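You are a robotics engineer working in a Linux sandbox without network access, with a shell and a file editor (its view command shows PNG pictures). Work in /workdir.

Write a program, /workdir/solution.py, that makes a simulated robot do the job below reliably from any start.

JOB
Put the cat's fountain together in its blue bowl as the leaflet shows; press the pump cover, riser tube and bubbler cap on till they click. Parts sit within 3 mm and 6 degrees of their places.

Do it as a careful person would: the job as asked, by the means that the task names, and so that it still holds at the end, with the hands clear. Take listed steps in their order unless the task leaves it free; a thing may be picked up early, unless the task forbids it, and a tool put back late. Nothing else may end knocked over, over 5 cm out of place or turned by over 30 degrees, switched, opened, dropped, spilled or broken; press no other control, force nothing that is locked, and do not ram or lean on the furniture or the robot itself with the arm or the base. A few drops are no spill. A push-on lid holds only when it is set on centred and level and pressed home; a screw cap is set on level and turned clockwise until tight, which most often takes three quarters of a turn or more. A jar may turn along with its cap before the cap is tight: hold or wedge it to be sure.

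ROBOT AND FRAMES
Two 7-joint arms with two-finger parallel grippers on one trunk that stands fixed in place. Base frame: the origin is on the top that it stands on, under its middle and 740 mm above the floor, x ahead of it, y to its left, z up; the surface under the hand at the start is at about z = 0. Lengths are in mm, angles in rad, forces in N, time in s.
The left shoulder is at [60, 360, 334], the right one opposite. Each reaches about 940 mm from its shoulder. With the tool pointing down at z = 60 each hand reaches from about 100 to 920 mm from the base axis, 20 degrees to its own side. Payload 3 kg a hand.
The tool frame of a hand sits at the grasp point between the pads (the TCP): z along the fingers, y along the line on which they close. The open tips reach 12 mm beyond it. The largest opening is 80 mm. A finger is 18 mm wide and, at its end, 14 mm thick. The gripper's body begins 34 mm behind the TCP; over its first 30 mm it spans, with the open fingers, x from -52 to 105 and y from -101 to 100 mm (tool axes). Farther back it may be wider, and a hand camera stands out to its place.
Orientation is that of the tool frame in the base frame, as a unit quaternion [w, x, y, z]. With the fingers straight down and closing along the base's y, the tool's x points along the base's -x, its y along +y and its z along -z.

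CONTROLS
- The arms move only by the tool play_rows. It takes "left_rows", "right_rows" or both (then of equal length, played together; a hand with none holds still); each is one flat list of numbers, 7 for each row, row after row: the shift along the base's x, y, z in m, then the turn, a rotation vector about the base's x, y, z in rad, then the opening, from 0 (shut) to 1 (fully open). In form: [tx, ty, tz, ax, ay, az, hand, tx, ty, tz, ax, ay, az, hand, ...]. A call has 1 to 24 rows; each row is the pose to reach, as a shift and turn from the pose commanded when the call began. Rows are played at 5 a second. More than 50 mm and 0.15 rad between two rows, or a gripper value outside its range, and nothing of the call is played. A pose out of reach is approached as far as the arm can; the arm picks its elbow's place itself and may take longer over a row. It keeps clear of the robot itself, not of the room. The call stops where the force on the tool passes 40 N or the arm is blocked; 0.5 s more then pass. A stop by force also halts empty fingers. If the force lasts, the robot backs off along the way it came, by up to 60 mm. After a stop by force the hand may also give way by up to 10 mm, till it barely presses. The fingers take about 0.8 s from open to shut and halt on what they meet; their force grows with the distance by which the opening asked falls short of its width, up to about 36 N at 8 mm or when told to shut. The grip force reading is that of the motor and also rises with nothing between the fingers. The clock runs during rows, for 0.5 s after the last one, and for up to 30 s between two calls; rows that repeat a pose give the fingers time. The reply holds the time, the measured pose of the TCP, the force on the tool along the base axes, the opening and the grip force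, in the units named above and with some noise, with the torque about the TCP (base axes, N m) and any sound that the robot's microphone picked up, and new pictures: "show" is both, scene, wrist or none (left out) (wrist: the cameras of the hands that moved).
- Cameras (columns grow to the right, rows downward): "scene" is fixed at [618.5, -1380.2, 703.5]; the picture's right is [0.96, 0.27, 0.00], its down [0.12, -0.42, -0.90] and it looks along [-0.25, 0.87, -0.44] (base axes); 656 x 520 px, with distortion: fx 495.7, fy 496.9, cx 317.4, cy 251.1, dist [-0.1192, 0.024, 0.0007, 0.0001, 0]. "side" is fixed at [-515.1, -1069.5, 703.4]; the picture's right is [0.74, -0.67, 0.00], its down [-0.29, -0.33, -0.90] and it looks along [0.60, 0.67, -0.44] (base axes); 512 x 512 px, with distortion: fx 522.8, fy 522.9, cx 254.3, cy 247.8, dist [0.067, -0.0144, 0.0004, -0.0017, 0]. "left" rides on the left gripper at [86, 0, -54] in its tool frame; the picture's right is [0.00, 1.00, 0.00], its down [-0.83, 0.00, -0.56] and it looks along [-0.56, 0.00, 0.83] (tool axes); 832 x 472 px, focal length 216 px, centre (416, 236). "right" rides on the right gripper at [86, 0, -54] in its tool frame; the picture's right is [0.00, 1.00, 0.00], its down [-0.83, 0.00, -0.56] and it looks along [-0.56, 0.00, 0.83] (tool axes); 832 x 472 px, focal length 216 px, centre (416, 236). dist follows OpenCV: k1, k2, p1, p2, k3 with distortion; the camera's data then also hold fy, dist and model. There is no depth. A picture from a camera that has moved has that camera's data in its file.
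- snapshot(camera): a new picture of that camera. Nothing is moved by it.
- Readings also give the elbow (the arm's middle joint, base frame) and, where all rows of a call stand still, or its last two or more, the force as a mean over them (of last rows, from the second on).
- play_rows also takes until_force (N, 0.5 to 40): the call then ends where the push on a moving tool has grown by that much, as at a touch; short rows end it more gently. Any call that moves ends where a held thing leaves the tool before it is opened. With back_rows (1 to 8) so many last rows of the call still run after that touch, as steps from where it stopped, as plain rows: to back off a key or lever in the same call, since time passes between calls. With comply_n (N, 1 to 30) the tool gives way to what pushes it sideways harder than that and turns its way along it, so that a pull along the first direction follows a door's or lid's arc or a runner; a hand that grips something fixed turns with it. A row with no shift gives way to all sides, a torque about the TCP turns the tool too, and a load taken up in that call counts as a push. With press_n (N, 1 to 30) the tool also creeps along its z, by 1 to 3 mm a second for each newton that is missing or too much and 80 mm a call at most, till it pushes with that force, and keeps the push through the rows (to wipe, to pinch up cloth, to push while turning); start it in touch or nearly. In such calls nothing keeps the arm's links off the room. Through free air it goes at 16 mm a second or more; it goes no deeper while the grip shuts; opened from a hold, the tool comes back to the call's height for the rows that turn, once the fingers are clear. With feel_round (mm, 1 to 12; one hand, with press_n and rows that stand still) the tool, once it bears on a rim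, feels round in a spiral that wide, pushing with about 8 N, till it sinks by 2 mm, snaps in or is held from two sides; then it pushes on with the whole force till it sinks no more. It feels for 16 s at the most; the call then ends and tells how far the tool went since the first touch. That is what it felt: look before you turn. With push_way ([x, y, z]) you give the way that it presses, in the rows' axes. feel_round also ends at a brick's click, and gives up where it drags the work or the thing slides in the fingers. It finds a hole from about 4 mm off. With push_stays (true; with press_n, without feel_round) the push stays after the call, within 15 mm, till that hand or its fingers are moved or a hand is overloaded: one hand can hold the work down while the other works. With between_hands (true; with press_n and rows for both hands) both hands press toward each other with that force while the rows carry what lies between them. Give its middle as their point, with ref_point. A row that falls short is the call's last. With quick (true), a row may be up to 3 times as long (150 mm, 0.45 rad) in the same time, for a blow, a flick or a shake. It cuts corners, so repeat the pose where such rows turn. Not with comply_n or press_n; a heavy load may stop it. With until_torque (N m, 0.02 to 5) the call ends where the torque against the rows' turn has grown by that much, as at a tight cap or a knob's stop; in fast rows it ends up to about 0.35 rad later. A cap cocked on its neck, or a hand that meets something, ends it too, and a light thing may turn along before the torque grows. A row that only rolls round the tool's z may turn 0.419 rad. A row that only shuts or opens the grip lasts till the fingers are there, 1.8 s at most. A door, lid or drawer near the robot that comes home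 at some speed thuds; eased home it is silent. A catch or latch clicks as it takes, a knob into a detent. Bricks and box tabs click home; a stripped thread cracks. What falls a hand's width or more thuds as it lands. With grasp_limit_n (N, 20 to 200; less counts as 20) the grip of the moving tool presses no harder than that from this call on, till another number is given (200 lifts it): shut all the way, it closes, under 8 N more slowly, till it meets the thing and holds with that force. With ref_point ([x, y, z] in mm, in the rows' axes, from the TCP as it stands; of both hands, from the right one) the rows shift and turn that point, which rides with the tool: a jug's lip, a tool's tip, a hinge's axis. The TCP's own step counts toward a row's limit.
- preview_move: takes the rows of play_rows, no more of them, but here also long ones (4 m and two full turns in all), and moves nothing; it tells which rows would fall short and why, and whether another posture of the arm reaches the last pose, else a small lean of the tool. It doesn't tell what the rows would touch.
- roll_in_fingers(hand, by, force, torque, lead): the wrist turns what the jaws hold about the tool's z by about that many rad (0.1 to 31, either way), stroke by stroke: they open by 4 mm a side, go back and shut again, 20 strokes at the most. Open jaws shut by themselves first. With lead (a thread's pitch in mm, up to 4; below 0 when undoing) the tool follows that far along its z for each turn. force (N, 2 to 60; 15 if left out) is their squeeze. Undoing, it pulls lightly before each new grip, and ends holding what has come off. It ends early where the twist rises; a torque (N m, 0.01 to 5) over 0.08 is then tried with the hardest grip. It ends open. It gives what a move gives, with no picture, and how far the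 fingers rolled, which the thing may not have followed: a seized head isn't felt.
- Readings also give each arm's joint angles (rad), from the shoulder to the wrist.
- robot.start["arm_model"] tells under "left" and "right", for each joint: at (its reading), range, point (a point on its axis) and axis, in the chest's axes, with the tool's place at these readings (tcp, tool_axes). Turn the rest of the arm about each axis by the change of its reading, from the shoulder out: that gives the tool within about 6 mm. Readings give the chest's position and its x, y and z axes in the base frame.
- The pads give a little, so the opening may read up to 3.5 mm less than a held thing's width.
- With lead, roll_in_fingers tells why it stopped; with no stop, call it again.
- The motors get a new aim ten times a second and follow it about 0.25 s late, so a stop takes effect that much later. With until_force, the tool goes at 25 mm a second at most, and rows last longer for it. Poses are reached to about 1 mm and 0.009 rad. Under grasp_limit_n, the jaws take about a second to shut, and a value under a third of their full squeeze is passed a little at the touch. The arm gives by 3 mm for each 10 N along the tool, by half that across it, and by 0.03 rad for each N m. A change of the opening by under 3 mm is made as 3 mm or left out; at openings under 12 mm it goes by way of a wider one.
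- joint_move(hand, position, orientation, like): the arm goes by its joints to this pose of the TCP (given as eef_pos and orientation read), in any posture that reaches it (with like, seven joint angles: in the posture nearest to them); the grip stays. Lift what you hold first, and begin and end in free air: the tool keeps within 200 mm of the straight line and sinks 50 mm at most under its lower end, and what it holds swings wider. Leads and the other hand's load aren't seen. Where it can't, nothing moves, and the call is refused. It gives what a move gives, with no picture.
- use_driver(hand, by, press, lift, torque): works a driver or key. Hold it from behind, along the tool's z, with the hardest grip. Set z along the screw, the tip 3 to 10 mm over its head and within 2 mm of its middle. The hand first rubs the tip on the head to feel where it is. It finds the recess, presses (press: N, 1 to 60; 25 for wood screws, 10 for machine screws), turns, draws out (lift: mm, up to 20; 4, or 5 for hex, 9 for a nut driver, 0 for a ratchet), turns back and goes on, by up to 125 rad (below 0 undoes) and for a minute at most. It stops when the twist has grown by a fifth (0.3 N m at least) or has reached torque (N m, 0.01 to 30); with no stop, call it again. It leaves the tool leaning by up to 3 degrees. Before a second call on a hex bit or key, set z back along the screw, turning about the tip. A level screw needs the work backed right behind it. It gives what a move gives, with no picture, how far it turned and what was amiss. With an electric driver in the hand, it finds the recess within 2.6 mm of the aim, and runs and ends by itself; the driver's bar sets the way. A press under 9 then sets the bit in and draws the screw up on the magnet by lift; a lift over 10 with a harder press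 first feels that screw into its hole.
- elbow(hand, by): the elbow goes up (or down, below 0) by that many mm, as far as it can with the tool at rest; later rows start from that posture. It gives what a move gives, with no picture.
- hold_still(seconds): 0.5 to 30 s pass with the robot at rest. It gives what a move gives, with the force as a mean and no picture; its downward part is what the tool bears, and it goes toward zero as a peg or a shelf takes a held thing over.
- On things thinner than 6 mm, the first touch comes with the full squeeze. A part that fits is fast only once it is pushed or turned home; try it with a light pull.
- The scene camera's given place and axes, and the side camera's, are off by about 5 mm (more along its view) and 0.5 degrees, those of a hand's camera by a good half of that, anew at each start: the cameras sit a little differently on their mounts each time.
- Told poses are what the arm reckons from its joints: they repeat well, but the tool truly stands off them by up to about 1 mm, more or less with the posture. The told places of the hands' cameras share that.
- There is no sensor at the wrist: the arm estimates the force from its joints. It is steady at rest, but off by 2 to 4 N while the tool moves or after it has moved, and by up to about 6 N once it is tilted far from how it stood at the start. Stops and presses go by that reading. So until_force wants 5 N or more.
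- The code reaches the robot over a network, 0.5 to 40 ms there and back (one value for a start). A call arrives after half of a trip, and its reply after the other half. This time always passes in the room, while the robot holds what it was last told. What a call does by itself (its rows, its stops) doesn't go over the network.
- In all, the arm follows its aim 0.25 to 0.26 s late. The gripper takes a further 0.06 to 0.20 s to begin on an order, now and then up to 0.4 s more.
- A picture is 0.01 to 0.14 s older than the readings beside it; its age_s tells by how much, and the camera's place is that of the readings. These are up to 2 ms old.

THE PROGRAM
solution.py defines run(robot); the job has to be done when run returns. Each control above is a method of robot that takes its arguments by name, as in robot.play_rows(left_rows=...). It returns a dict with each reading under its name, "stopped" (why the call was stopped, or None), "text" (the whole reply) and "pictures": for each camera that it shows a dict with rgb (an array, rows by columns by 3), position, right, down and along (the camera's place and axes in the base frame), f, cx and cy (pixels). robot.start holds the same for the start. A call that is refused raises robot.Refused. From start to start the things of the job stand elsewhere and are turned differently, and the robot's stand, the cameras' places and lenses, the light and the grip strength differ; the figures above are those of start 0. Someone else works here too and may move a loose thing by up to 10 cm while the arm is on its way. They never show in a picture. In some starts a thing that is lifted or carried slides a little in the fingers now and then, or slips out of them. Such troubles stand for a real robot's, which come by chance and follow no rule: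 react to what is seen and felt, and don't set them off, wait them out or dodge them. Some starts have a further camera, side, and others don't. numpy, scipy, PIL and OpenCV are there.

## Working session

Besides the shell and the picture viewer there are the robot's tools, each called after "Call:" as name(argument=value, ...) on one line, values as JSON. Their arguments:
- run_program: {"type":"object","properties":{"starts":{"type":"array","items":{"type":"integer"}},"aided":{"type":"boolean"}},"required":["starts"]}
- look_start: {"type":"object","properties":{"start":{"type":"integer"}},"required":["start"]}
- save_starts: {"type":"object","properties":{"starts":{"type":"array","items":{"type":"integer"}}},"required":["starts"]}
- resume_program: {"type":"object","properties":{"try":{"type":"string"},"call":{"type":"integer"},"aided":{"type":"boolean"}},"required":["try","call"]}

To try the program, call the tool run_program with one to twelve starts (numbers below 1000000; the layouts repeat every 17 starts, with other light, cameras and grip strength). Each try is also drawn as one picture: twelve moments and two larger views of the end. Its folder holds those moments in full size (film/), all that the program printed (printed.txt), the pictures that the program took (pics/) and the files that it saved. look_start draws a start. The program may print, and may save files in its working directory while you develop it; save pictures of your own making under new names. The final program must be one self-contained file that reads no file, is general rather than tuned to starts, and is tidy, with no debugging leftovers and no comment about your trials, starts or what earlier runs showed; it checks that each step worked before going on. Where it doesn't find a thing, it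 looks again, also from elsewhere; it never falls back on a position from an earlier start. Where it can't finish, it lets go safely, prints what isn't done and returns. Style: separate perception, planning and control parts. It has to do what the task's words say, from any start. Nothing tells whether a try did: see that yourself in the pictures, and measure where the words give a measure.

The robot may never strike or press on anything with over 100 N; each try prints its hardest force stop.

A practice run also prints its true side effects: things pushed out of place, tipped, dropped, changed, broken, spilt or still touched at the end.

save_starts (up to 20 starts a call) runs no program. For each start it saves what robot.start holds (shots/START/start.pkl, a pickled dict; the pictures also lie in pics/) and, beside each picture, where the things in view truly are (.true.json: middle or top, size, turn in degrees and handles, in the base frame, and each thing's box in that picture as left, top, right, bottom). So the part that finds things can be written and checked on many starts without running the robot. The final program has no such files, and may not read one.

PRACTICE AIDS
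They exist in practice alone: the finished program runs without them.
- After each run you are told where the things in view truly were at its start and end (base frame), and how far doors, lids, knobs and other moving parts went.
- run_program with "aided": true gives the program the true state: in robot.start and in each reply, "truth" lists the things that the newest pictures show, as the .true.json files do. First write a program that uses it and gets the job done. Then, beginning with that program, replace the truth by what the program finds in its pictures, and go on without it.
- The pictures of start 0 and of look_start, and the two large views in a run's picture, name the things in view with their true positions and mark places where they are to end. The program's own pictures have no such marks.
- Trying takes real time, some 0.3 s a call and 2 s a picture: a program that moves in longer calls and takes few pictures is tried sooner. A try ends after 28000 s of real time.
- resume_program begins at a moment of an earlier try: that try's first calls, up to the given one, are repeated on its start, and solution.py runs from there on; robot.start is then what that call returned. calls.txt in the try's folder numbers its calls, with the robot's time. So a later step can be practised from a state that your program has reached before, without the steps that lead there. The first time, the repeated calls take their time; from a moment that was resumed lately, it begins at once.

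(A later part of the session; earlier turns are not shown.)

```bash
cd /workdir && cat src/c1_view.py src/c2_fit.py
```

```text
# ======================================================================================
# Perception
# ======================================================================================

def sample(image, pixels):
    """Values of an image at an array of (column, row) places."""
    flat = pixels.reshape(-1, 2).astype(np.float32)
    padded = np.vstack([flat, np.zeros((-len(flat) % 1000, 2), np.float32)]).reshape(-1, 1000, 2)
    values = cv2.remap(image, padded, None, cv2.INTER_CUBIC, borderMode=cv2.BORDER_REPLICATE)
    return values.reshape(-1, image.shape[2])[:len(flat)].reshape(pixels.shape[:-1] + (-1,))


class View:
    """One picture of a hand camera, with the state of the hand that took it."""
    LAST_FREE_ROW = 412
    GRIPPER_BODY = np.s_[-30:-8, 250:-250]

    def __init__(self, picture, tool, opening, mount):
        axes = np.column_stack([picture["right"], picture["down"], picture["along"]])
        self.told = Pose(np.array(picture["position"], float), Rotation.from_matrix(axes).as_matrix())
        self.mount_at(mount)
        self.tool, self.opening = tool, opening
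        self.focal, self.centre = picture["f"], np.array([picture["cx"], picture["cy"]]) - 0.5
        self.rgb = picture["rgb"].astype(np.float32)
        self.light = self.rgb ** 2
        smooth = cv2.GaussianBlur(self.rgb, (0, 0), 0.7)
        across, down = cv2.Sobel(smooth, -1, 1, 0) / 8, cv2.Sobel(smooth, -1, 0, 1) / 8
        energy = (across ** 2 + down ** 2).sum(-1)
        doubled_angle = ((across + 1j * down) ** 2).sum(-1)
        self.edge_field = (doubled_angle / (energy + 0.6 * cv2.blur(energy, (5, 5)) + 6)).astype(np.complex64)

    def mount_at(self, mount):
        """Place the camera by its true pose in its told one."""
        self.camera = self.told.carrying(mount)

    @cached_property
    def tint(self):
        """For each pixel, its colour as the catalogue gives colours."""
        smooth = cv2.GaussianBlur(self.rgb, (0, 0), 0.8) + 8
        red, green, blue = np.log(smooth / np.median(smooth[self.GRIPPER_BODY], axis=(0, 1))).transpose(2, 0, 1)
        return np.dstack([red - green, blue - green, (red + green + blue) / 3])

    def likeness(self, colour):
        """For each pixel, how near it comes to a colour: from 0 to 1."""
        middle, spread = np.float32(colour)
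        return np.exp(-0.5 * (((self.tint - middle) / spread) ** 2).sum(-1))

    @cached_property
    def ground(self):
        """For each pixel, how much it looks like the table or the bowl."""
        return np.maximum(self.likeness(WOOD), self.likeness(BLUE))

    def novelty(self, earlier_views):
        """For each pixel, how much it differs from an earlier picture from the same place, if any: from 0 to 1."""
        earlier = next((view for view in earlier_views if np.linalg.norm(view.camera.at - self.camera.at) < 8), None)
        if not earlier:
            return np.zeros(self.rgb.shape[:2])
        pixels = np.dstack(np.indices(self.rgb.shape[:2])[::-1])
        rays = np.dstack([(pixels - self.centre) / self.focal, np.ones(pixels.shape[:2])])
        change = self.tint - sample(earlier.tint, earlier.project(self.camera.to_outer(rays * self.camera.at[2])))
        change -= np.median(change, axis=(0, 1))
        return minimum_filter(1 - np.exp(-((change / np.float32((0.15, 0.15, 0.2))) ** 2).sum(-1)), 3)

    def read(self, image, pixels):
        """The values of an image of the picture's size at the nearest pixels."""
        columns = np.clip(pixels[..., 0] + 0.5, 0, image.shape[1] - 1).astype(int)
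        rows = np.clip(pixels[..., 1] + 0.5, 0, image.shape[0] - 1).astype(int)
        return image[rows, columns]

    def mean_round(self, image, places, offsets):
        """For each place, the mean of an image at some points round it."""
        return self.read(image, self.project(places[..., None, :] + offsets)).mean(-1)

    def pixels(self, points_in_camera):
        return points_in_camera[..., :2] / np.maximum(points_in_camera[..., 2:], 1) * self.focal + self.centre

    def project(self, points):
        return self.pixels(self.camera.to_inner(points))

    def in_frame(self, pixels):
        return ((pixels > 3) & (pixels < (self.rgb.shape[1] - 4, self.LAST_FREE_ROW))).all(-1)

    def in_sight(self, points, solids=()):
        """Which points are in the picture, hidden neither by the fingers nor by any (shape, pose)."""
        seen = self.in_frame(self.project(points))
        ranges = np.linalg.norm(points - self.camera.at, axis=1)
        rays = (points - self.camera.at) / ranges[:, None]
        eye, slopes = self.tool.to_inner(self.camera.at), rays @ self.tool.axes + 1e-9
        for low, high in FINGER_BOXES:
            box = np.array([low, high]) + (0, self.opening / 2, 0) + [[-1.5], [1.5]]
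            for corners in (box, box * (1, -1, 1)):
                crossings = (corners[:, None] - eye) / slopes
                seen &= crossings.min(0).max(1) > np.minimum(crossings.max(0).min(1), ranges)
        for shape, pose in solids:
            size = np.hypot(shape.radius, shape.height / 2)
            middle = pose.to_outer(shape.height / 2 * UP) - self.camera.at
            near = seen & (np.linalg.norm(np.cross(rays, middle), axis=1) < size)
            steps = np.minimum((rays[near] @ middle)[:, None] + np.arange(-size, size, 1.0), ranges[near, None] - 0.3)
            along = np.float32(rays[near] @ pose.axes)[:, None] * np.maximum(steps, 0, dtype=np.float32)[..., None]
            seen[near] = ~shape.contains(np.float32(pose.to_inner(self.camera.at)) + along).any(1)
        return seen

    def edges_of(self, shape, pose, others=(), spacing=3.0):
        """The visible edge points of a shape, some pixels apart, and their tangents; in its frame."""
        eye = pose.to_inner(self.camera.at)
        points, tangents = shape.edges(eye, spacing * np.linalg.norm(eye) / self.focal)
        solids = [(shape, pose)] + [(other.kind.shape.body, other.pose) for other in others]
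        seen = self.in_sight(pose.to_outer(points), solids)
        return points[seen], tangents[seen]

    def normals(self, points, tangents):
        """The pixels of edge points, and the direction across the edge there."""
        pixels = self.project(points)
        along = unit(self.project(points + 0.1 * tangents) - pixels)
        return pixels, along[:, ::-1] * (1, -1)

    def edge_match(self, pixels, normals):
        """How well the picture has edges at these pixels, across these normals: from -1 to 1."""
        return (self.read(self.edge_field, pixels) * (normals @ (1, -1j)) ** 2).real

    def nearest_edges(self, pixels, normals, reach):
        """How far along each normal the likeliest edge lies, and how distinct it is (0 to 1)."""
        offsets = np.arange(-reach - 1, reach + 1.01, 0.25)
        line = pixels[:, None] + normals[:, None] * offsets[:, None]
        light = sum(sample(self.light, line + k * normals[:, None, ::-1] * (1, -1)) for k in (-1, 0, 1)) / 3
        level = np.sqrt(np.maximum(light, 1)).mean(axis=1, keepdims=True)
        contrast = np.linalg.norm((light[:, 4:] - light[:, :-4]) / (2 * level + 10), axis=-1)
        before, peak, after = contrast[:, :-2], contrast[:, 1:-1], contrast[:, 2:]
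        offsets = offsets[3:-3]
        merit = peak * ((peak > before) & (peak >= after)) * np.exp(-(offsets / reach) ** 2)
        best = np.arange(len(pixels)), merit.argmax(1)
        nudge = (after - before)[best] / np.maximum(2 * (2 * peak - before - after)[best], 1e-6)
        distinct = peak[best] ** 2 / (peak[best] ** 2 + 50) * (merit[best] > 0)
        return offsets[best[1]] + 0.25 * np.clip(nudge, -1, 1), distinct


def nudged(pose, change):
    """A pose after a shift (mm) and a turn (hundredths of a rad) in its own axes."""
    return pose.carrying(Pose(change[:3], Rotation.from_rotvec(change[3:] / 100).as_matrix()))


def best_shift(views, shape, pose, spans, others):
    """The pose, shifted along the base's axes to where the shape's edges match best, and that match."""
    nearest = min(np.linalg.norm(pose.at - view.camera.at) / view.focal for view in views)
    volume = np.prod([2 * span for span in spans if span])
    step = max(1.2 * nearest, (volume / 6000) ** (1 / np.count_nonzero(spans)))
    ticks = [step * np.arange(-int(span / step), int(span / step) + 1) for span in spans]
    shifts = np.stack(np.meshgrid(*ticks), -1).reshape(-1, 3)
    total, count = np.zeros(len(shifts)), 20
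    for view in views:
        points, tangents = view.edges_of(shape, pose, others, spacing=4.0)
        every = len(points) // 250 + 1
        points, tangents = pose.to_outer(points[::every]), tangents[::every] @ pose.axes.T
        moved = np.float32(view.camera.to_inner(points)) + np.float32(shifts @ view.camera.axes)[:, None]
        total += view.edge_match(view.pixels(moved), view.normals(points, tangents)[1]).sum(axis=1)
        count += len(points)
    return pose.shifted(shifts[total.argmax()]), total.max() / count


def best_turn(views, shape, pose):
    """The pose, turned about its own axis to where the shape's features match best."""
    turns = turn_about(2, np.arange(0, shape.period, 0.6 / shape.radius))
    total = np.zeros(len(turns))
    for view in views:
        points, tangents = shape.edges(pose.to_inner(view.camera.at), 2.0 + shape.radius / 50)
        for k, turn in enumerate(turns):
            turned = pose.to_outer(points @ turn.T)
            pixels, normals = view.normals(turned, tangents @ (pose.axes @ turn).T)
            total[k] += view.edge_match(pixels, normals)[view.in_sight(turned)].sum()
    return Pose(pose.at, pose.axes @ turns[total.argmax()])


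def settle(views, shape, place, spread, others=(), reaches=(3.0, 2.0, 1.5)):
    """Fit numbers so that the edges of a shape lie on those in the pictures.

    place(numbers, view) gives the poses of the camera and of the shape.  The numbers start at
    zero, with the given spread.  Returns them, and the share of edge points that fit.
    """
    numbers, stiffness = np.zeros(len(spread)), np.diag(np.maximum(spread, 1e-3) ** -2.0)
    for reach in reaches:
        found = []
        for view in views:
            view.camera, pose = place(numbers, view)
            points, tangents = view.edges_of(shape, pose, others, spacing=2.0)
            if len(points) < 12:
                continue
            pixels, normals = view.normals(pose.to_outer(points), tangents @ pose.axes.T)
            tries = [place(numbers + step, view) for step in 0.01 * np.eye(len(spread))]
            moved = np.array([view.pixels(camera.to_inner(pose.to_outer(points))) for camera, pose in tries])
            found.append((((moved - pixels) * normals).sum(-1).T / 0.01, *view.nearest_edges(pixels, normals, reach)))
        if not found:
            return numbers, 0.0
        slopes, offsets, weights = map(np.concatenate, zip(*found))
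        change = np.zeros(len(spread))
        for _ in range(6):
            trust = weights / (1 + (4 * (slopes @ change - offsets) / reach) ** 2)
            change = np.linalg.solve(slopes.T @ (slopes * trust[:, None]) + stiffness,
                                     slopes.T @ (trust * offsets) - stiffness @ numbers)
        numbers = numbers + change
    return numbers, float((weights * (np.abs(slopes @ change - offsets) < 0.7)).sum() / (len(weights) + 4))


def sight(views, guess, spans, spread, others=(), any_turn=False):
    """Search for a thing round its guessed pose, then fit it closely.

    spans is how far to search along the base's axes; spread is the trust in the outcome
    of that search: three shifts and two tilts, along and about those axes.
    """
    shape, pose = guess.kind.shape, guess.pose
    if any(spans):
        pose, _ = best_shift(views, shape.body if any_turn else shape, pose, spans, others)
    if any_turn and shape.period:
        pose, _ = best_shift(views, shape, best_turn(views, shape, pose), (2, 2, 0), others)

    def placed(numbers):
        spin = numbers[5] * pose.axes[:, 2]
        return pose.moved(numbers[:3], (np.r_[numbers[3:5], 0] + spin) / 100)

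    numbers, support = settle(views, shape, lambda numbers, view: (view.camera, placed(numbers)),
                              np.r_[spread, 10 if shape.period else 0], others)
    return Thing(guess.kind, placed(numbers), support)


def calibrate(views, bowl):
    """The camera's true pose in its told one, and the bowl, from several views of the empty bowl."""
    loosely = [sight([view], bowl, (12, 12, 9), (3, 3, 3, 2, 2)).pose for view in views]
    marks = np.array([(0, 0, 6), (0, 0, 60)])
    spread = np.array([3, 3, 4, 0.6, 0.6, 0.6, 10, 10])

    def place(numbers, view):
        return nudged(view.told, numbers[:6]), bowl.pose.shifted(np.r_[numbers[6:], 0])

    def misfit(numbers):
        gaps = [camera.to_inner(pose.to_outer(marks)) - view.camera.to_inner(seen.to_outer(marks))
                for view, seen in zip(views, loosely) for camera, pose in [place(numbers, view)]]
        return np.r_[np.ravel(gaps) / 0.4, numbers / spread]

    rough = least_squares(misfit, np.zeros(8), loss="soft_l1").x
    fine, support = settle(views, BOWL.shape, lambda numbers, view: place(rough + numbers, view), spread / 5)
    return nudged(Pose(np.zeros(3)), (rough + fine)[:6]), Thing(BOWL, place(rough + fine, views[0])[1], support)


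STANDING = (2, 2, 0.2, 0, 0)
LEVEL = (2, 2, 1, 0, 0)
ADRIFT = (2, 2, 2, 3, 3)
TUMBLED = (2, 2, 2, 10, 10)
GLIMPSED, SEEN = 0.29, 0.42


def borne_out(thing):
    """Whether a fit is good enough to believe; the black motor shows its edges only faintly."""
    return thing.support > (0.34 if thing.kind is MOTOR else SEEN)


def measurable(view, thing, others):
    """Whether enough of a thing should show in a picture to measure it."""
    return len(view.edges_of(thing.kind.shape, thing.pose, others, spacing=2.0)[0]) > 70


def track(view, guess, others, spans=(7, 7, 9), spread=ADRIFT, any_turn=False):
    """Fit a thing where it was last seen, unless it fits clearly better somewhere near."""
    near, far = (sight([view], guess, reach, spread, others, any_turn) for reach in ((0, 0, 0), spans))
    return far if far.support > near.support + 0.06 else near


def shown(view, image, points, things):
    """The mean of an image at those points that no thing hides, or 0."""
    seen = view.in_sight(points, [(thing.kind.shape.body, thing.pose) for thing in things])
    return view.read(image, view.project(points[seen])).sum() / max(seen.sum(), 1)


def has_its_colour(view, thing, others):
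    part, corners = thing.kind, thing.kind.shape.body.corners
    points = np.vstack([circle(radius, z) for radius, z in (corners + np.roll(corners, 2, axis=0)) / 2])
    likeness = np.maximum(view.likeness(part.colour), view.likeness(part.face or part.colour))
    return shown(view, np.sqrt(likeness), thing.pose.to_outer(points), others) > 0.3


def outline_match(view, thing, others):
    """How well the outline of a thing covers just what stands out from the ground near it: from 0 to 1."""
    eye, disc = view.camera.at, np.vstack([circle(k / 11, 0, 5 * k) for k in range(1, 12)])
    facing = Rotation.align_vectors(thing.middle - eye, UP)[0]
    points = eye + 1.4 * (thing.middle - eye + facing.apply(disc) * (1.5 * thing.kind.size + 4))
    small = [(other.kind.shape.body, other.pose) for other in others if not other.kind.wide]
    points = points[view.in_sight(points, small)]
    inside, pixels = ~view.in_sight(points, [(thing.kind.shape, thing.pose)]), view.project(points)
    if inside.all():
        return 0.0
    tints = view.read(view.tint, pixels)
    usual = np.exp(-0.5 * (((tints - np.median(tints[~inside], axis=0)) / (0.09, 0.09, 0.5)) ** 2).sum(-1))
    stands_out = np.clip(1.5 - 3 * np.maximum(usual, view.read(view.ground, pixels)), 0, 1)
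    return stands_out[inside].sum() / (np.maximum(stands_out, inside).sum() + 1)


def right_way_round(views, thing):
    """A thing whose ends differ mainly in colour, end for end if the pictures have it so."""
    part = thing.kind
    turned = replace(thing, pose=thing.pose.carrying(Pose(part.shape.height * UP, turn_about(0, np.pi))))
    face = circle(part.shape.radius / 2, part.shape.height + 1)

    def face_seen(way):
        points = way.pose.to_outer(face)
        return sum(shown(view, np.sqrt(view.likeness(part.face)) - 0.35, points, [way]) for view in views)

    return max(thing, turned, key=face_seen)


def merit(views, thing, others):
    """How well the pictures bear out a pose.  The tops of the parts have more edges to miss than their undersides."""
    outline = np.mean([outline_match(view, thing, others) for view in views])
    return thing.support + 0.6 * outline + 0.1 * (not thing.fallen)


def polished(views, fit, others):
    """A fit after small turns about its middle, as far as they help."""
    half = fit.kind.shape.height / 2 * UP
    for angle in (0.13, 0.13, 0.06):
        turns = Rotation.from_rotvec(circle(angle, 0, 4)).as_matrix()
        tries = [replace(fit, pose=fit.pose.carrying(Pose(half - turn @ half, turn))) for turn in turns]
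        fit = max(fit, *(sight(views, guess, (2, 2, 2), TUMBLED, others) for guess in tries),
                  key=lambda found: found.support)
    return fit


def best_fit(views, part, guesses, spans, others):
    """The best fit near any of some guessed poses that has the part's colour: (merit, thing)."""
    def best_first(things):
        return sorted(things, key=lambda thing: -merit(views, thing, others))

    rough = [Thing(part, *best_shift(views, part.shape.body, pose, spans, others)) for pose in guesses]
    rough.sort(key=lambda guess: -guess.support)
    fits = [sight(views, guess, (3, 3, 5), TUMBLED, others, any_turn=True)
            for guess in rough[:5] + best_first(rough[5:40])[:6]]
    fits = [fit for fit in fits if fit.support > GLIMPSED and any(has_its_colour(view, fit, others) for view in views)]
    fits = best_first(polished(views, fit, others) for fit in best_first(fits)[:4])
    return (merit(views, fits[0], others), fits[0]) if fits else (0.0, None)


def middle_by_colour(views, part, place):
    """The point near a place, at any height, at which the pictures show a patch of a part's colour and size."""
    points = place * (1, 1, 0) + np.mgrid[-40:41:4, -40:41:4, 8:130:4].reshape(3, -1).T
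    scores = np.zeros(len(points))
    for view in views:
        image = np.sqrt(view.likeness(part.colour)) * (1 - view.ground)
        facing = Rotation.align_vectors(place - view.camera.at, UP)[0]
        for share, weight in ((0.4, 1), (0.8, 1), (1.35, -1)):
            scores += weight * view.mean_round(image, points, facing.apply(circle(share * part.size, 0)))
    return points[scores.argmax()]


def likeliest_rest(views, guess, others):
    """A part that rests near a guess, on a level face or else perched on something; or None."""
    part, span = guess.kind, 12 + min(guess.kind.size, 40) / 2

    def slants(tilts, spacing):
        return [(heading, tilt) for tilt in tilts
                for heading in np.linspace(0, 2 * np.pi, int(2 * np.pi * np.sin(tilt) / spacing) + 1, endpoint=False)]

    level = [part.resting(guess.spot, *slant) for slant in slants(np.radians(part.rests), 4.5 / part.size)]
    score, best = best_fit(views, part, [guess.pose, *level], (span, span, 0), others)
    crowded = any(apart(other.middle, guess.spot) < other.kind.shape.radius + 2 * part.size for other in others)
    if score < 1.0 and crowded and len(views) > 1:
        middle, step = middle_by_colour(views, part, guess.spot), 7 / part.size
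        tilts = np.arange(0, max(np.radians(part.rests[-1]), 0.45), step)
        perched = [part.centred(middle, *slant) for slant in slants(tilts, step)]
        other_score, other = best_fit(views, part, perched, (span / 2,) * 3, others)
        if other_score > max(score + 0.1, 0.85):
            score, best = other_score, other
    if not best or (best.support < 0.52 and score < 1.0):
        return None
    return right_way_round(views, best) if part.face else best
```

```bash
cd /workdir && cat src/c3_survey.py; cat dev/ed.py dev/rec.py dev/main.py dev/lg.sh; cat build.py
```

```text
def agreed(fits, within=5):
    """Of the fits to single pictures, the best pair that tells the same place, as one thing."""
    def backing(fit):
        return max((other.support for other in fits
                    if other is not fit and np.linalg.norm(other.middle - fit.middle) < within), default=0.0)

    best = max(fits, key=lambda fit: fit.support + 0.9 * backing(fit))
    return replace(best, support=(best.support + backing(best)) / 2)


def lacking(kinds, things):
    return list((Counter(kinds) - Counter(thing.kind for thing in things)).elements())


class Survey:
    """Finds things on the table in several pictures from above."""
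    STEP = 5.0
    FOUND = 0.5
    SURE = 0.7

    def __init__(self, views, foot):
        self.views = views
        eyes = np.array([view.camera.at[:2] for view in views])
        ticks = [np.arange(low, high, self.STEP) for low, high in zip(eyes.min(0) - 240, eyes.max(0) + 260)]
        self.places = np.stack(np.meshgrid(*ticks, [0.0], indexing="ij"), -1)[:, :, 0]
        self.seen = [view.in_sight(self.places.reshape(-1, 3)).reshape(self.places.shape[:2]) for view in views]
        self.bare = self._map([view.likeness(WOOD) for view in views]) > 0.3
        paper = ~self.bare & (self._map([view.likeness(WHITE) for view in views]) > 0.3)
        paper &= self.places[..., 0] > foot[0] + 200
        long_edge = minimum_filter(paper, (1, int(230 / self.STEP)), mode="constant")
        self.leaflet_x = self.places[long_edge, 0].min(initial=ticks[0][-1]) - self.STEP
        self.room = np.minimum(apart(self.places, foot) - 65, self.leaflet_x - self.places[..., 0])

    def _map(self, images):
        """For each place on the table, the highest value in the pictures that show it."""
        values = [view.read(image, view.project(self.places)) for view, image in zip(self.views, images)]
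        return np.multiply(values, self.seen).max(axis=0)

    def unexplained(self, known):
        """The places where the table is not seen bare, though no known thing hides it."""
        places = self.places[~self.bare]
        for thing in known:
            places = places[apart(places, thing.middle) > thing.kind.shape.radius + thing.kind.shape.height / 2]
        return places

    def _nearest_views(self, place, known):
        """The three nearest views, those with a free line of sight first."""
        solids = [(other.kind.shape.body, other.pose) for other in known]
        return sorted(self.views, key=lambda view: np.linalg.norm(view.camera.at - place)
                      - 400 * view.in_sight(place + circle(15, 8), solids).mean())[:3]

    def check(self, guess, known, span=3.0):
        """What the nearest pictures make of a thing that is thought to be near a place."""
        return agreed([sight([view], guess, (span, span, 0), (2, 2, 0, 0, 0), known, True)
                       for view in self._nearest_views(guess.pose.at, known)])

    def _peaks(self, kind, known, places, scores):
        """The free places that score highest in the three best views: (score, place), the best first."""
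        radius = kind.shape.radius
        scores = np.sort(np.multiply(scores, self.seen), axis=0)
        scores = gaussian_filter(scores[-3:].mean(axis=0), radius / 4 / self.STEP) * (self.room > radius - 5)
        for other in known:
            scores *= apart(places, other.middle) > other.kind.shape.radius + radius - 12
        peaks = (scores == maximum_filter(scores, int(3 + radius / 4))) & (scores > 0.2 * scores.max())
        return sorted(zip(scores[peaks], places[peaks]), key=lambda peak: -peak[0])[:14]

    def _upright_peaks(self, kind, known):
        """Places that have a kind's colour, with wood or bowl round it."""
        inside = np.vstack([circle(radius - 2.5, share * top, 6) for radius, top in kind.bulk for share in (0.2, 0.8)])
        outside = circle(kind.shape.radius + 14, 0)
        return self._peaks(kind, known, self.places, [
            view.mean_round(view.likeness(kind.colour), self.places, inside)
            * (0.25 + view.mean_round(view.ground, self.places, outside)) for view in self.views])

    def traces(self, kind, known, earlier_views, clutter):
        """Places on the table or on something wide that have a kind's colour, above all if it is new there.

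        Where the earlier pictures showed clutter, only what is new counts.
        """
        places, core = self.places.copy(), min(kind.shape.radius, kind.shape.height / 2)
        for other in known:
            if other.kind.wide:
                on_it = apart(places, other.middle) < other.kind.shape.radius - 5
                places[on_it, 2] = np.maximum(places[on_it, 2], other.pose.at[2] + 5)
        inside = np.vstack([circle(0.6 * kind.size, core, 6), circle(0.3 * kind.size, 1.4 * core, 3)])
        changes = [(view, view.novelty(earlier_views)) for view in self.views]
        images = [np.sqrt(view.likeness(kind.colour)) * (0.05 + change) * (1 - view.ground) for view, change in changes]
        scores = [view.mean_round(image, places, inside) for view, image in zip(self.views, images)]
        small = [other for other in known if not other.kind.wide]
        return [place for _, place in self._peaks(kind, small, places, scores)
                if apart(clutter, place).min(initial=np.inf) > 8
                or max(shown(view, change, place + inside, []) for view, change in changes) > 0.2]

    def find_bowl(self):
        """The bowl or None, as well as a camera that is not yet calibrated tells."""
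        for _, place in self._upright_peaks(BOWL, [])[:3]:
            seen = agreed([sight([view], Thing(BOWL, upright(place)), (24, 24, 9), (3, 3, 3, 2, 2))
                           for view in self._nearest_views(place, [])], 14)
            if seen.support > SEEN:
                return Thing(BOWL, upright(seen.pose.at * (1, 1, 0)), seen.support)
        return None

    def _candidates(self, kind, known, wanted):
        """Upright things of a kind that the pictures bear out, each with its merit."""
        found = []
        for score, place in self._upright_peaks(kind, known):
            thing = self.check(Thing(kind, upright(place)), known, 9 + kind.shape.radius / 3)
            if GLIMPSED < thing.support < self.SURE:
                thing = max(thing, self.check(thing, known), key=lambda fit: fit.support)
            if thing.support > self.FOUND:
                found.append((thing.support + 0.5 * min(score, 0.5), thing))
            if sum(other.support > self.SURE for _, other in found) >= wanted:
                break
        return found

    def inventory(self, kinds, expected, fitted, unsure=None):
        """The loose things of these kinds: those that are still where expected, and upright ones found anew.

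        The unsure kind may have fallen, and is not looked for on the table, as these pictures could mistake its way up.
        """
        found = [thing for thing in expected if self.check(thing, fitted).support > self.FOUND]
        missing = lacking(kinds, found)
        found += self.find([kind for kind in missing if kind not in (IMPELLER, unsure)], fitted + found)
        if IMPELLER in missing:
            in_stands = [self.check(Thing(IMPELLER, thing.pose.carrying(IN_STAND)), fitted + [thing], 0)
                         for thing in found if thing.kind is STAND]
            found += [thing for thing in in_stands if thing.support > self.FOUND]
        return found

    def find(self, kinds, known):
        """As many as can be found of the listed kinds of thing, the large ones first."""
        found, missing = [], list(kinds)
        for wide in (True, False):
            group = [kind for kind in dict.fromkeys(kinds) if kind.wide == wide]
            offers = [offer for kind in group for offer in self._candidates(kind, known + found, kinds.count(kind))]
            for _, thing in sorted(offers, key=lambda offer: -offer[0]):
                if thing.kind in missing and not any(thing.overlaps(other) for other in found):
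                    found.append(thing)
                    missing.remove(thing.kind)
        return found
def sub(f, a, b):
    f = '/workdir/' + (f if '/' in f else 'src/' + f)
    s = open(f).read(); assert s.count(a) == 1, (f, a, s.count(a)); open(f, 'w').write(s.replace(a, b))
def between(f, a, z, b):
    f = '/workdir/' + (f if '/' in f else 'src/' + f)
    s = open(f).read(); assert s.count(a) == 1, (f, a, s.count(a)); i = s.index(a); j = s.index(z, i + 1) if z else len(s)
    open(f, 'w').write(s[:i] + b + s[j:])


# ---- development only: recorder ----
import pickle, time
np.set_printoptions(precision=2, suppress=True, linewidth=170)
class Recorder:
    def __init__(s, robot):
        s._r = robot; s.start = robot.start; s.Refused = robot.Refused; s.n = 0; s.state = {}; s.truth = {}; s.tag = ''; s.log = []; s.extra = {}
        s._upd(robot.start)
    def _upd(s, r):
        s.state.update({k: v for k, v in r.items() if k.startswith(('left_', 'right_', 'time'))})
        for t in r.get('truth', []):
            if 'size' in t:
                n = t['name']
                if n == 'charcoal cartridge':
                    ks = [m for m in ('c1', 'c2') if m in s.truth]
                    d = [np.linalg.norm(np.subtract(s.truth[m]['centre'], t['centre'])) for m in ks]
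                    n = 'c%d' % (len(ks) + 1) if len(ks) < 2 and min(d + [99]) > 20 else ks[int(np.argmin(d))]
                s.truth[n] = t
    def __getattr__(s, name):
        f = getattr(s._r, name)
        def call(**kw):
            s.n += 1
            try: r = f(**kw)
            except s.Refused as e:
                s.log.append((s.n, name, 'REFUSED %s' % e, np.round(kw.get('like', 0), 2))); s._flush(); raise
            s._upd(r)
            if name == 'snapshot':
                pic = r['pictures'][kw['camera']]
                nm = 's%03d_%s' % (s.n, s.tag or kw['camera'])
                cv2.imwrite(nm + '.png', pic['rgb'][:, :, ::-1])
                pickle.dump({**s.state, 'truth': r.get('truth'), 'cam': {k: v for k, v in pic.items() if k != 'rgb'}, 'hand': kw['camera'], **s.extra}, open(nm + '.pkl', 'wb'))
                s.log.append((s.n, name, nm))
            else:
                h = kw.get('hand') or ('left' if 'left_rows' in kw else 'right')
                extra = [l for l in r['text'].split('\n') if not l.startswith(('left_', 'right_', 'chest', 'time', 'truth', 'right joints allow', 'head pan', 'stopped in', 'stops so', 'left joints allow'))]
                opts = {k: v for k, v in kw.items() if k not in ('left_rows', 'right_rows', 'hand', 'position', 'orientation', 'like')}
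                st = s.state
                s.log.append((s.n, name, h[0], 't', st['time'], st[h + '_eef_pos'], 'q', np.round(st[h + '_joint angles'], 2).tolist(), 'F', st[h + '_force'], 'w', st[h + '_grip_width'], st[h + '_gripper_force'], opts or '', (r['stopped'] or '')[:90], extra or ''))
            s._flush()
            return r
        return call
    def _flush(s):
        with open('log.txt', 'a') as f:
            for l in s.log: print(*l, file=f)
        s.log = []

    def note(s, *a):
        s.log.append(('   #',) + a); s._flush()
def m6(p): return np.r_[p.at, 100 * Rotation.from_matrix(p.axes).as_rotvec()]
def tiltof(p): return np.degrees(p.axes[:2, 2])

# ---- development only: logging of the job ----
import functools, traceback, sys
def tshort(t):
    if t is None: return None
    if isinstance(t, Thing): return '%s %s tilt%.1f s%.2f' % (t.kind.name.split()[-1][:5], np.round(t.pose.at, 1), np.degrees(t.tilt), t.support)
    if isinstance(t, Pose): return str(np.round(t.at, 1))
    if isinstance(t, Transfer): return 'lean %.0f h %.0f %.0f roll %.0f put %s q %s %s' % (np.degrees(np.arctan2(t.grip.axes[0, 2], -t.grip.axes[2, 2])), np.degrees(yaw_of(t.take.frame)), np.degrees(yaw_of(t.put.frame)), np.degrees(np.arccos(t.take.frame.axes[2, 2].clip(-1, 1))), np.round(t.put.frame.at), t.take.joints, t.put.joints)
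    if isinstance(t, (list, tuple)): return '; '.join(str(tshort(u)) for u in t)
    return str(t)[:60]
REC = [None]; JOB = [None]
def logged(owner, name, show=None, tag=False):
    f = getattr(owner, name) if owner else globals()[name]
    @functools.wraps(f)
    def g(*a, **k):
        r = REC[0]
        if tag: r.tag = name + '_' + (JOB[0].to_do[0].name.split()[-1] if JOB[0].to_do else '')
        t0 = time.time(); out = f(*a, **k)
        if show: r.note(name, show(out, *a), *(['%.0fs' % (time.time() - t0)] if time.time() - t0 > 3 else []))
        return out
    setattr(owner, name, g) if owner else globals().__setitem__(name, g)
def tr(kind):
    T = REC[0].truth; ns = ['c1', 'c2'] if kind is CARTRIDGE else ['fountain bowl'] if kind is BOWL else [kind.name]
    return ' '.join('T%s z%s t%s' % (T[n]['centre'][:2], T[n]['foot_top_z'][0], T[n].get('tilt')) for n in ns if n in T)
_look = Job.look
def look(s):
    r = REC[0]; r.extra = dict(mount=m6(s.mount).tolist(), held=s.held and (s.held.kind.name, m6(s.held.pose).tolist()),
        things=[(t.kind.name, m6(t.pose).tolist()) for t in s.table.things()])
    r.tag = sys._getframe(1 + 2 * (sys._getframe(1).f_code.co_name == 'look_from' and sys._getframe(2).f_code.co_name == 'view_of')).f_code.co_name + '_' + (s.to_do[0].name.split()[-1] if s.to_do else '')
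    return _look(s)
Job.look = look
_sight = sight; LAST = []
def sight(*a, **k):
    out = _sight(*a, **k); LAST.append(out); del LAST[:-5]; return out
logged(None, 'calibrate', lambda o, *a: '%s %s' % (m6(o[0]), tshort(o[1])))
logged(Survey, 'inventory', lambda o, *a: tshort(o))
logged(Handling, 'fitting', lambda o, s, t, *a: '===== %s %s' % (tshort(t), tshort(o)))
logged(Handling, 'staging', lambda o, *a: tshort(o))
logged(Handling, 'making_room', lambda o, *a: o)
logged(Job, 'slide_bowl', lambda o, s, *a: tshort(LAST[-2:]) + tr(BOWL))
logged(Planner, 'route', lambda o, s, a, b, ar, lv=False: '%s %s' % (o and len(o), lv))
logged(Job, 'examine', lambda o, s, g: '%s -> %s %s | %s %s' % (g.spot.round(), tshort(o), o and o.middle.round(), tr(g.kind), g.kind.name.split()[-1]))
logged(Job, 'confirm', lambda o, *a: tshort(o) + ' ' + tr(o.kind))
logged(Job, 'watch_held', lambda o, s, v: '%s in grip %s %s s%.2f %.2f' % (o.kind.name.split()[-1][:5], s.grip.carrying(s.held.pose).at, tiltof(s.grip.carrying(s.held.pose)), LAST[-2].support, LAST[-1].support))
logged(Job, 'aim', lambda o, s: tshort(o) + ' | ' + tshort([l for l in LAST[-3:] if l.kind.name != s.held.kind.name]))
logged(Job, 'check_seated', lambda o, s, l: tshort([x for x in LAST if x.kind is l.kind]) + ' ' + tr(l.kind))
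_T = Trouble.__init__
def _init(s, *a):
    _T(s, *a); REC[0] and REC[0].note('!!!!! TROUBLE', *a, '| last:', tshort(LAST[-2:]))
Trouble.__init__ = _init
_install = Job.install
def install(s):
    save(s, 'pre'); _install(s)
    if len(s.table.fitted) > UPTO: raise StopIteration
def save(s, tag):
    pickle.dump(dict(mount=m6(s.mount), fitted=[(t.kind.name, m6(t.pose)) for t in s.table.fitted], loose=[(t.kind.name, m6(t.pose)) for t in s.table.loose], leaflet_x=s.table.leaflet_x, at_bowl=s.at_bowl), open('state_%d_%d.pkl' % (len(s.table.fitted) - 1, REC[0].n), 'wb'))
Job.install = install
UPTO = 99
def run(robot):
    REC[0] = Recorder(robot); JOB[0] = j = Job(REC[0]); t0 = time.time()
    try: j.run()
    except StopIteration: pass
    except Exception: print(traceback.format_exc()[-900:])
    print('real %.0f s, robot %.0f s' % (time.time() - t0, REC[0].state['time']))
#!/bin/bash
# short log: notes and calls with options.  usage: lg.sh RUNPREFIX [width]
f=runs/$1/log.txt
grep -v -e ' snapshot ' $f | grep -e '#' -e '{' -e REFUSED -e stopped -e heard -e short | sed -E "s/ q \[[^]]*\] F/ F/; s/play_rows r //; s/  +/ /g; s/\[ /[/g; s/'//g; s/, push_way: \[0, 0, -1\]//" | cut -c1-${2:-200}
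import sys,glob
fs=sorted(glob.glob('src/*.py'))+sys.argv[1:]
open('solution.py','w').write(''.join(open(f).read() for f in fs))
```

```bash
cd /workdir && cat dev/foam2.py; cat dev/foam3.py; cat dev/fl.sh; ls runs | tail -30; cat runs/034_start*/printed.txt | cut -c1-220 | head -120
```

```text
def run(robot):
    j = Job(robot); arm = j.arm
    j.persist(j.prepare, lambda: None)
    thing = j.table.find(FOAM); tr = j.handling.fitting(thing, j.at_bowl)
    j.approach(tr.take, 67)
    axes = tr.take.frame.carrying(tr.grip).axes
    def foam():
        r = robot.snapshot(camera='right')
        return [t for t in r['truth'] if t['name'] == 'foam sleeve'][0]
    def fmt(r): return '%.1f/%.1f%s' % (r['right_grip_width'], r['right_gripper_force'], '!' if r['stopped'] else '')
    def still(s=0.5): return fmt(arm._note(robot.hold_still(seconds=s)))
    def goto(*ps, **k): return fmt(arm.follow([Pose(np.array(p, float), axes) for p in ps], 10.0, **k))
    res = {}; out = open('foam.txt', 'w')
    for n in range(40):
        how, target = [('wait', 49), ('inside', 49), ('inside', 46), ('min', 49)][n % 4]
        f = foam()
        if f.get('tilt', 0) > 8 or f['centre'][2] > 15 or apart(np.array(f['centre']), thing.pose.at) > 30: print('lost', f['centre'], f.get('tilt')); break
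        home = np.array([*f['centre'][:2], 24]); back = np.array([*thing.pose.at[:2], 24])
        goto(home + 25 * UP); goto(home, until_force=10)
        if how == 'min':
            a = [fmt(arm.set_opening(target, grasp_limit_n=40))]; arm.opening = min(target, arm.width)
        elif how == 'wait':
            a = [fmt(arm.set_opening(target, grasp_limit_n=40))] + [still() for _ in range(6)]
        else:
            a = [fmt(arm.set_opening(0, grasp_limit_n=20)), fmt(arm.set_opening(target))] + [still() for _ in range(5)]
        a += ['L', goto(home + 12 * UP), goto(home + (8, 8, 20), back + (-8, -8, 12), back + 12 * UP), still(1), still(1), still(1)]
        g = foam(); sunk = int(25 - g['centre'][2])
        if sunk < 10: goto(back + max(sunk, 0) * UP, until_force=6)
        arm.set_opening(67); still(1); goto(arm.pose.at * (1, 1, 0) + 49 * UP)
        res.setdefault((how, target), []).append(sunk)
        print(how, target, *a, sunk, file=out, flush=True)
    print(res)

# ---- development only: repeat the foam step ----
COUNT = [0]
_inst2 = Job.install
def install2(s):
    part = s.to_do[0]
    _inst2(s)
    if part is FOAM:
        COUNT[0] += 1
        if COUNT[0] >= 4: raise StopIteration
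        s.table.loose.insert(0, s.table.fitted.pop())
        s.stage(s.table.loose[0])
Job.install = install2
#!/bin/bash
awk '/===== sleev/{p=1} p{print}' runs/$1/log.txt | grep -v -e snapshot -e joint_move -e '# route' -e '# aim' -e '# fitting' -e '# confirm' | sed -E "s/ q \[[^]]*\] F/ F/; s/play_rows r t [0-9.]+ //; s/  +/ /g; s/\[ /[/g; s/'//g; s/stopped in row ([0-9]+) \(right hand\)://; s/; the commanded.*//; s/# watch_held sleev//" | cut -c1-150
027_start300
027_start301
027_start302
027_start303
027_start304
027_start305
027_start306
027_start307
027_start308
027_start312
028_start312
029_start312
030_start204
030_start209
030_start211
030_start312
031_start204
031_start211
031_start312
032_start204
032_start209
032_start211
032_start312
033_start204
033_start211
033_start312
034_start209
034_start210
034_start211
034_start312
{('wait', 49): [2, 3, 5, 12, 2, 13, 1, 1, 12, 5], ('inside', 49): [2, 12, 12, 3, 12, 2, 4, 12, 2, 0], ('inside', 46): [12, 12, 7, 0, 1, 5, 12, 13, 4, 3], ('min', 49): [0, 2, 1, 12, 11, -1, 12, 0, 0, 0]}
{('wait', 49): [0, 1, 3, 0, 1, 3, 0, 1, 1, 3], ('inside', 49): [1, 1, 3, 2, 2, 3, 5, 1, 3, 2], ('inside', 46): [1, 1, 1, 3, 1, 5, 1, 0, 0, 3], ('min', 49): [1, 12, -1, 3, 0, 3, 2, 1, 12, 1]}
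{('wait', 49): [0, 1, 1, 1, 3, 5, 3, 6, 3, 4], ('inside', 49): [0, 0, 1, 3, 1, 2, 6, 3, 3, 1], ('inside', 46): [0, 12, 1, 6, 1, 1, 5, 3, 5, 1], ('min', 49): [0, 1, 3, 3, 10, 3, 1, 0, 1, 3]}
{('wait', 49): [1, 0, 1, 3, 3, 2, 1, 2, 3, 5], ('inside', 49): [1, 8, 12, 3, 3, 12, 1, 2, 12, 7], ('inside', 46): [-1, 1, 1, 12, 12, 13, 1, 0, 4, 5], ('min', 49): [0, 12, 12, 0, 3, 12, 1, 12, 0, 1]}
```

```bash
cd /workdir && bash dev/fl.sh 033_start312 2>/dev/null | cut -c1-260 | head -70
```

```text
115 [271.1, -310.3, 81.9] F [0.2, 0.8, -2.0] w 67.2 0.0 
120 [213.9, -577.9, 24.7] F [-1.0, 0.0, 0.0] w 67.2 0.1 {until_force: 10} 
121 [212.9, -578.4, 25.2] F [0.0, -0.1, -0.4] w 42.5 7.8 {grasp_limit_n: 20} 
122 [213.9, -578.0, 48.6] F [0.4, 0.6, -0.8] w 34.7 15.8 
  in grip [-0.85 -1.33 -1.36] [0.34 0.85] s0.77 0.77
126 [269.4, -312.0, 75.8] F [2.0, 0.8, 0.8] w 34.5 16.3 {until_force: 10} 
  in grip [-1.08 -0.9 -1.2 ] [0.31 0.81] s0.75 0.75
128 [269.5, -312.0, 71.5] F [0.8, 1.5, -0.2] w 34.5 15.6 
129 [269.0, -311.5, 68.0] F [-0.5, 1.0, 0.1] w 34.3 15.1 {until_force: 6}  the force on the tool changed by as much as was asked; the 
130 hold_still r t 185.0 [269.0, -311.6, 68.0] F [-0.5, 1.0, 0.0] w 34.3 15.7 {seconds: 0.5} 
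131 hold_still r t 186.0 [269.0, -311.6, 68.0] F [-0.5, 1.0, 0.1] w 34.3 15.3 {seconds: 0.5} 
132 hold_still r t 187.1 [269.0, -311.6, 68.0] F [-0.5, 1.0, 0.1] w 34.3 15.8 {seconds: 0.5} 
133 hold_still r t 188.1 [269.0, -311.6, 68.0] F [-0.5, 1.0, 0.1] w 34.3 15.2 {seconds: 0.5} 
134 hold_still r t 189.1 [269.0, -311.6, 68.0] F [-0.5, 1.0, 0.1] w 34.3 15.4 {seconds: 0.5} 
135 hold_still r t 190.1 [269.0, -311.6, 68.0] F [-0.4, 1.0, 0.1] w 34.3 15.7 {seconds: 0.5} 
136 hold_still r t 191.1 [269.0, -311.6, 68.0] F [-0.5, 1.0, 0.1] w 34.3 15.3 {seconds: 0.5} 
137 hold_still r t 192.1 [269.0, -311.6, 68.0] F [-0.4, 1.0, 0.1] w 34.3 15.9 {seconds: 0.5} 
138 [268.3, -311.5, 62.8] F [1.3, 2.3, -0.4] w 35.4 17.5 {until_force: 15}  the force on the tool changed by as much as was asked; the 
139 [267.7, -311.8, 76.9] F [0.8, 1.9, -1.4] w 34.9 17.1 
  in grip [-1.36 -0.72 3.37] [0.1 -0.3] s0.24 0.70
141 [269.4, -313.1, 67.0] F [1.1, 1.6, 0.2] w 34.7 16.8 
142 [268.2, -312.7, 63.8] F [0.8, 0.5, 0.9] w 34.7 16.2 {until_force: 6}  the force on the tool changed by as much as was asked; the 
143 hold_still r t 198.6 [268.2, -312.7, 63.8] F [0.8, 0.5, 0.9] w 34.7 15.9 {seconds: 0.5} 
144 hold_still r t 199.6 [268.2, -312.7, 63.8] F [0.9, 0.5, 0.7] w 34.7 15.9 {seconds: 0.5} 
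145 hold_still r t 200.6 [268.2, -312.7, 63.8] F [0.9, 0.5, 0.7] w 34.7 15.9 {seconds: 0.5} 
146 hold_still r t 201.6 [268.2, -312.7, 63.8] F [0.9, 0.5, 0.8] w 34.7 15.7 {seconds: 0.5} 
147 hold_still r t 202.6 [268.2, -312.7, 63.8] F [0.9, 0.4, 0.7] w 34.7 16.0 {seconds: 0.5} 
148 hold_still r t 203.6 [268.2, -312.7, 63.8] F [0.8, 0.5, 0.8] w 34.7 16.0 {seconds: 0.5} 
149 hold_still r t 204.7 [268.2, -312.7, 63.8] F [0.9, 0.4, 0.7] w 34.7 15.7 {seconds: 0.5} 
150 hold_still r t 205.7 [268.3, -312.7, 63.8] F [0.8, 0.4, 0.8] w 34.7 15.8 {seconds: 0.5} 
151 [268.5, -312.6, 63.8] F [-0.2, 1.0, 1.8] w 34.7 16.3 {until_force: 15}  the force on the tool changed by as much as was asked; the 
152 [268.0, -312.8, 71.1] F [1.7, -0.2, -2.8] w 34.7 15.9 
  in grip [-1.36 -0.53 2.79] [0.07 -0.21] s0.75 0.75
154 [268.1, -311.9, 67.3] F [0.8, 1.0, -0.5] w 34.7 15.7 
155 [267.4, -313.1, 64.3] F [0.6, 0.4, 0.4] w 34.5 16.1 {until_force: 6}  the force on the tool changed by as much as was asked; the 
156 hold_still r t 211.5 [267.4, -313.1, 64.3] F [0.7, 0.4, 0.4] w 34.5 15.8 {seconds: 0.5} 
157 hold_still r t 212.5 [267.4, -313.1, 64.3] F [0.7, 0.2, 0.4] w 34.5 16.0 {seconds: 0.5} 
158 hold_still r t 213.5 [267.4, -313.1, 64.3] F [0.6, 0.3, 0.3] w 34.5 15.7 {seconds: 0.5} 
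159 hold_still r t 214.5 [267.4, -313.1, 64.3] F [0.6, 0.3, 0.4] w 34.5 14.8 {seconds: 0.5} 
160 hold_still r t 215.5 [267.4, -313.1, 64.3] F [0.7, 0.3, 0.3] w 34.5 15.8 {seconds: 0.5} 
161 hold_still r t 216.5 [267.4, -313.1, 64.3] F [0.6, 0.3, 0.4] w 34.5 15.2 {seconds: 0.5} 
162 hold_still r t 217.5 [267.4, -313.1, 64.3] F [0.7, 0.3, 0.4] w 34.5 15.3 {seconds: 0.5} 
163 hold_still r t 218.6 [267.4, -313.1, 64.3] F [0.7, 0.2, 0.4] w 34.5 15.2 {seconds: 0.5} 
164 [267.4, -313.2, 63.8] F [0.4, 0.3, -0.1] w 35.2 17.9 {until_force: 15}  the force on the tool changed by as much as was asked; the 
165 [267.2, -312.8, 72.2] F [1.5, 0.2, -1.0] w 34.9 16.8 
  in grip [-1.32 -0.74 3.38] [-0.07 -0.33] s0.77 0.77
167 [269.8, -312.0, 66.6] F [1.0, 1.7, -1.0] w 34.7 16.3 
168 [269.1, -312.7, 63.7] F [0.5, 1.6, 0.1] w 34.7 15.5 {until_force: 6}  the force on the tool changed by as much as was asked; the 
169 hold_still r t 224.7 [269.1, -312.7, 63.7] F [0.5, 1.5, 0.1] w 34.5 15.2 {seconds: 0.5} 
170 hold_still r t 225.7 [269.1, -312.7, 63.7] F [0.5, 1.6, 0.2] w 34.5 16.0 {seconds: 0.5} 
171 hold_still r t 226.7 [269.1, -312.7, 63.7] F [0.5, 1.5, 0.1] w 34.5 15.8 {seconds: 0.5} 
172 hold_still r t 227.7 [269.1, -312.7, 63.7] F [0.5, 1.4, 0.2] w 34.5 15.3 {seconds: 0.5} 
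173 hold_still r t 228.7 [269.1, -312.7, 63.7] F [0.5, 1.5, 0.1] w 34.5 15.4 {seconds: 0.5} 
174 hold_still r t 229.7 [269.1, -312.7, 63.7] F [0.5, 1.4, 0.2] w 34.5 15.7 {seconds: 0.5} 
175 hold_still r t 230.7 [269.1, -312.7, 63.7] F [0.6, 1.6, 0.1] w 34.5 15.6 {seconds: 0.5} 
176 hold_still r t 231.7 [269.1, -312.7, 63.7] F [0.4, 1.4, 0.1] w 34.5 15.6 {seconds: 0.5} 
177 [269.0, -312.5, 63.3] F [0.0, -0.5, 1.5] w 35.0 15.1 {until_force: 15}  the force on the tool changed by as much as was asked; the 
178 [269.1, -313.1, 71.8] F [0.6, -0.2, -1.1] w 35.0 14.5 
  in grip [-1.19 -0.38 3.35] [-0.05 -0.13] s0.76 0.76
180 [268.8, -313.1, 66.5] F [0.1, 1.0, -0.7] w 35.0 14.3 
181 [268.8, -313.5, 63.7] F [-0.3, 1.5, 0.5] w 35.2 15.6 {until_force: 6}  the force on the tool changed by as much as was asked; the 
182 hold_still r t 237.6 [268.8, -313.5, 63.7] F [-0.4, 1.3, 0.5] w 35.2 15.5 {seconds: 0.5} 
183 hold_still r t 238.6 [268.8, -313.5, 63.7] F [-0.3, 1.5, 0.5] w 35.2 15.1 {seconds: 0.5} 
184 hold_still r t 239.6 [268.8, -313.5, 63.7] F [-0.2, 1.4, 0.6] w 35.2 15.3 {seconds: 0.5} 
185 hold_still r t 240.6 [268.8, -313.5, 63.7] F [-0.3, 1.5, 0.5] w 35.2 15.4 {seconds: 0.5} 
186 hold_still r t 241.6 [268.8, -313.5, 63.7] F [-0.3, 1.4, 0.5] w 35.2 15.4 {seconds: 0.5} 
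187 hold_still r t 242.6 [268.8, -313.5, 63.7] F [-0.3, 1.5, 0.6] w 35.2 15.5 {seconds: 0.5} 
188 hold_still r t 243.6 [268.8, -313.5, 63.7] F [-0.4, 1.5, 0.6] w 35.2 15.3 {seconds: 0.5} 
189 hold_still r t 244.6 [268.8, -313.5, 63.7] F [-0.2, 1.4, 0.6] w 35.0 15.3 {seconds: 0.5} 
190 [268.9, -312.5, 63.1] F [1.0, 1.2, 5.5] w 36.4 18.3 {until_force: 15}  the force on the tool passed its limit at 40 N (the reading 
```

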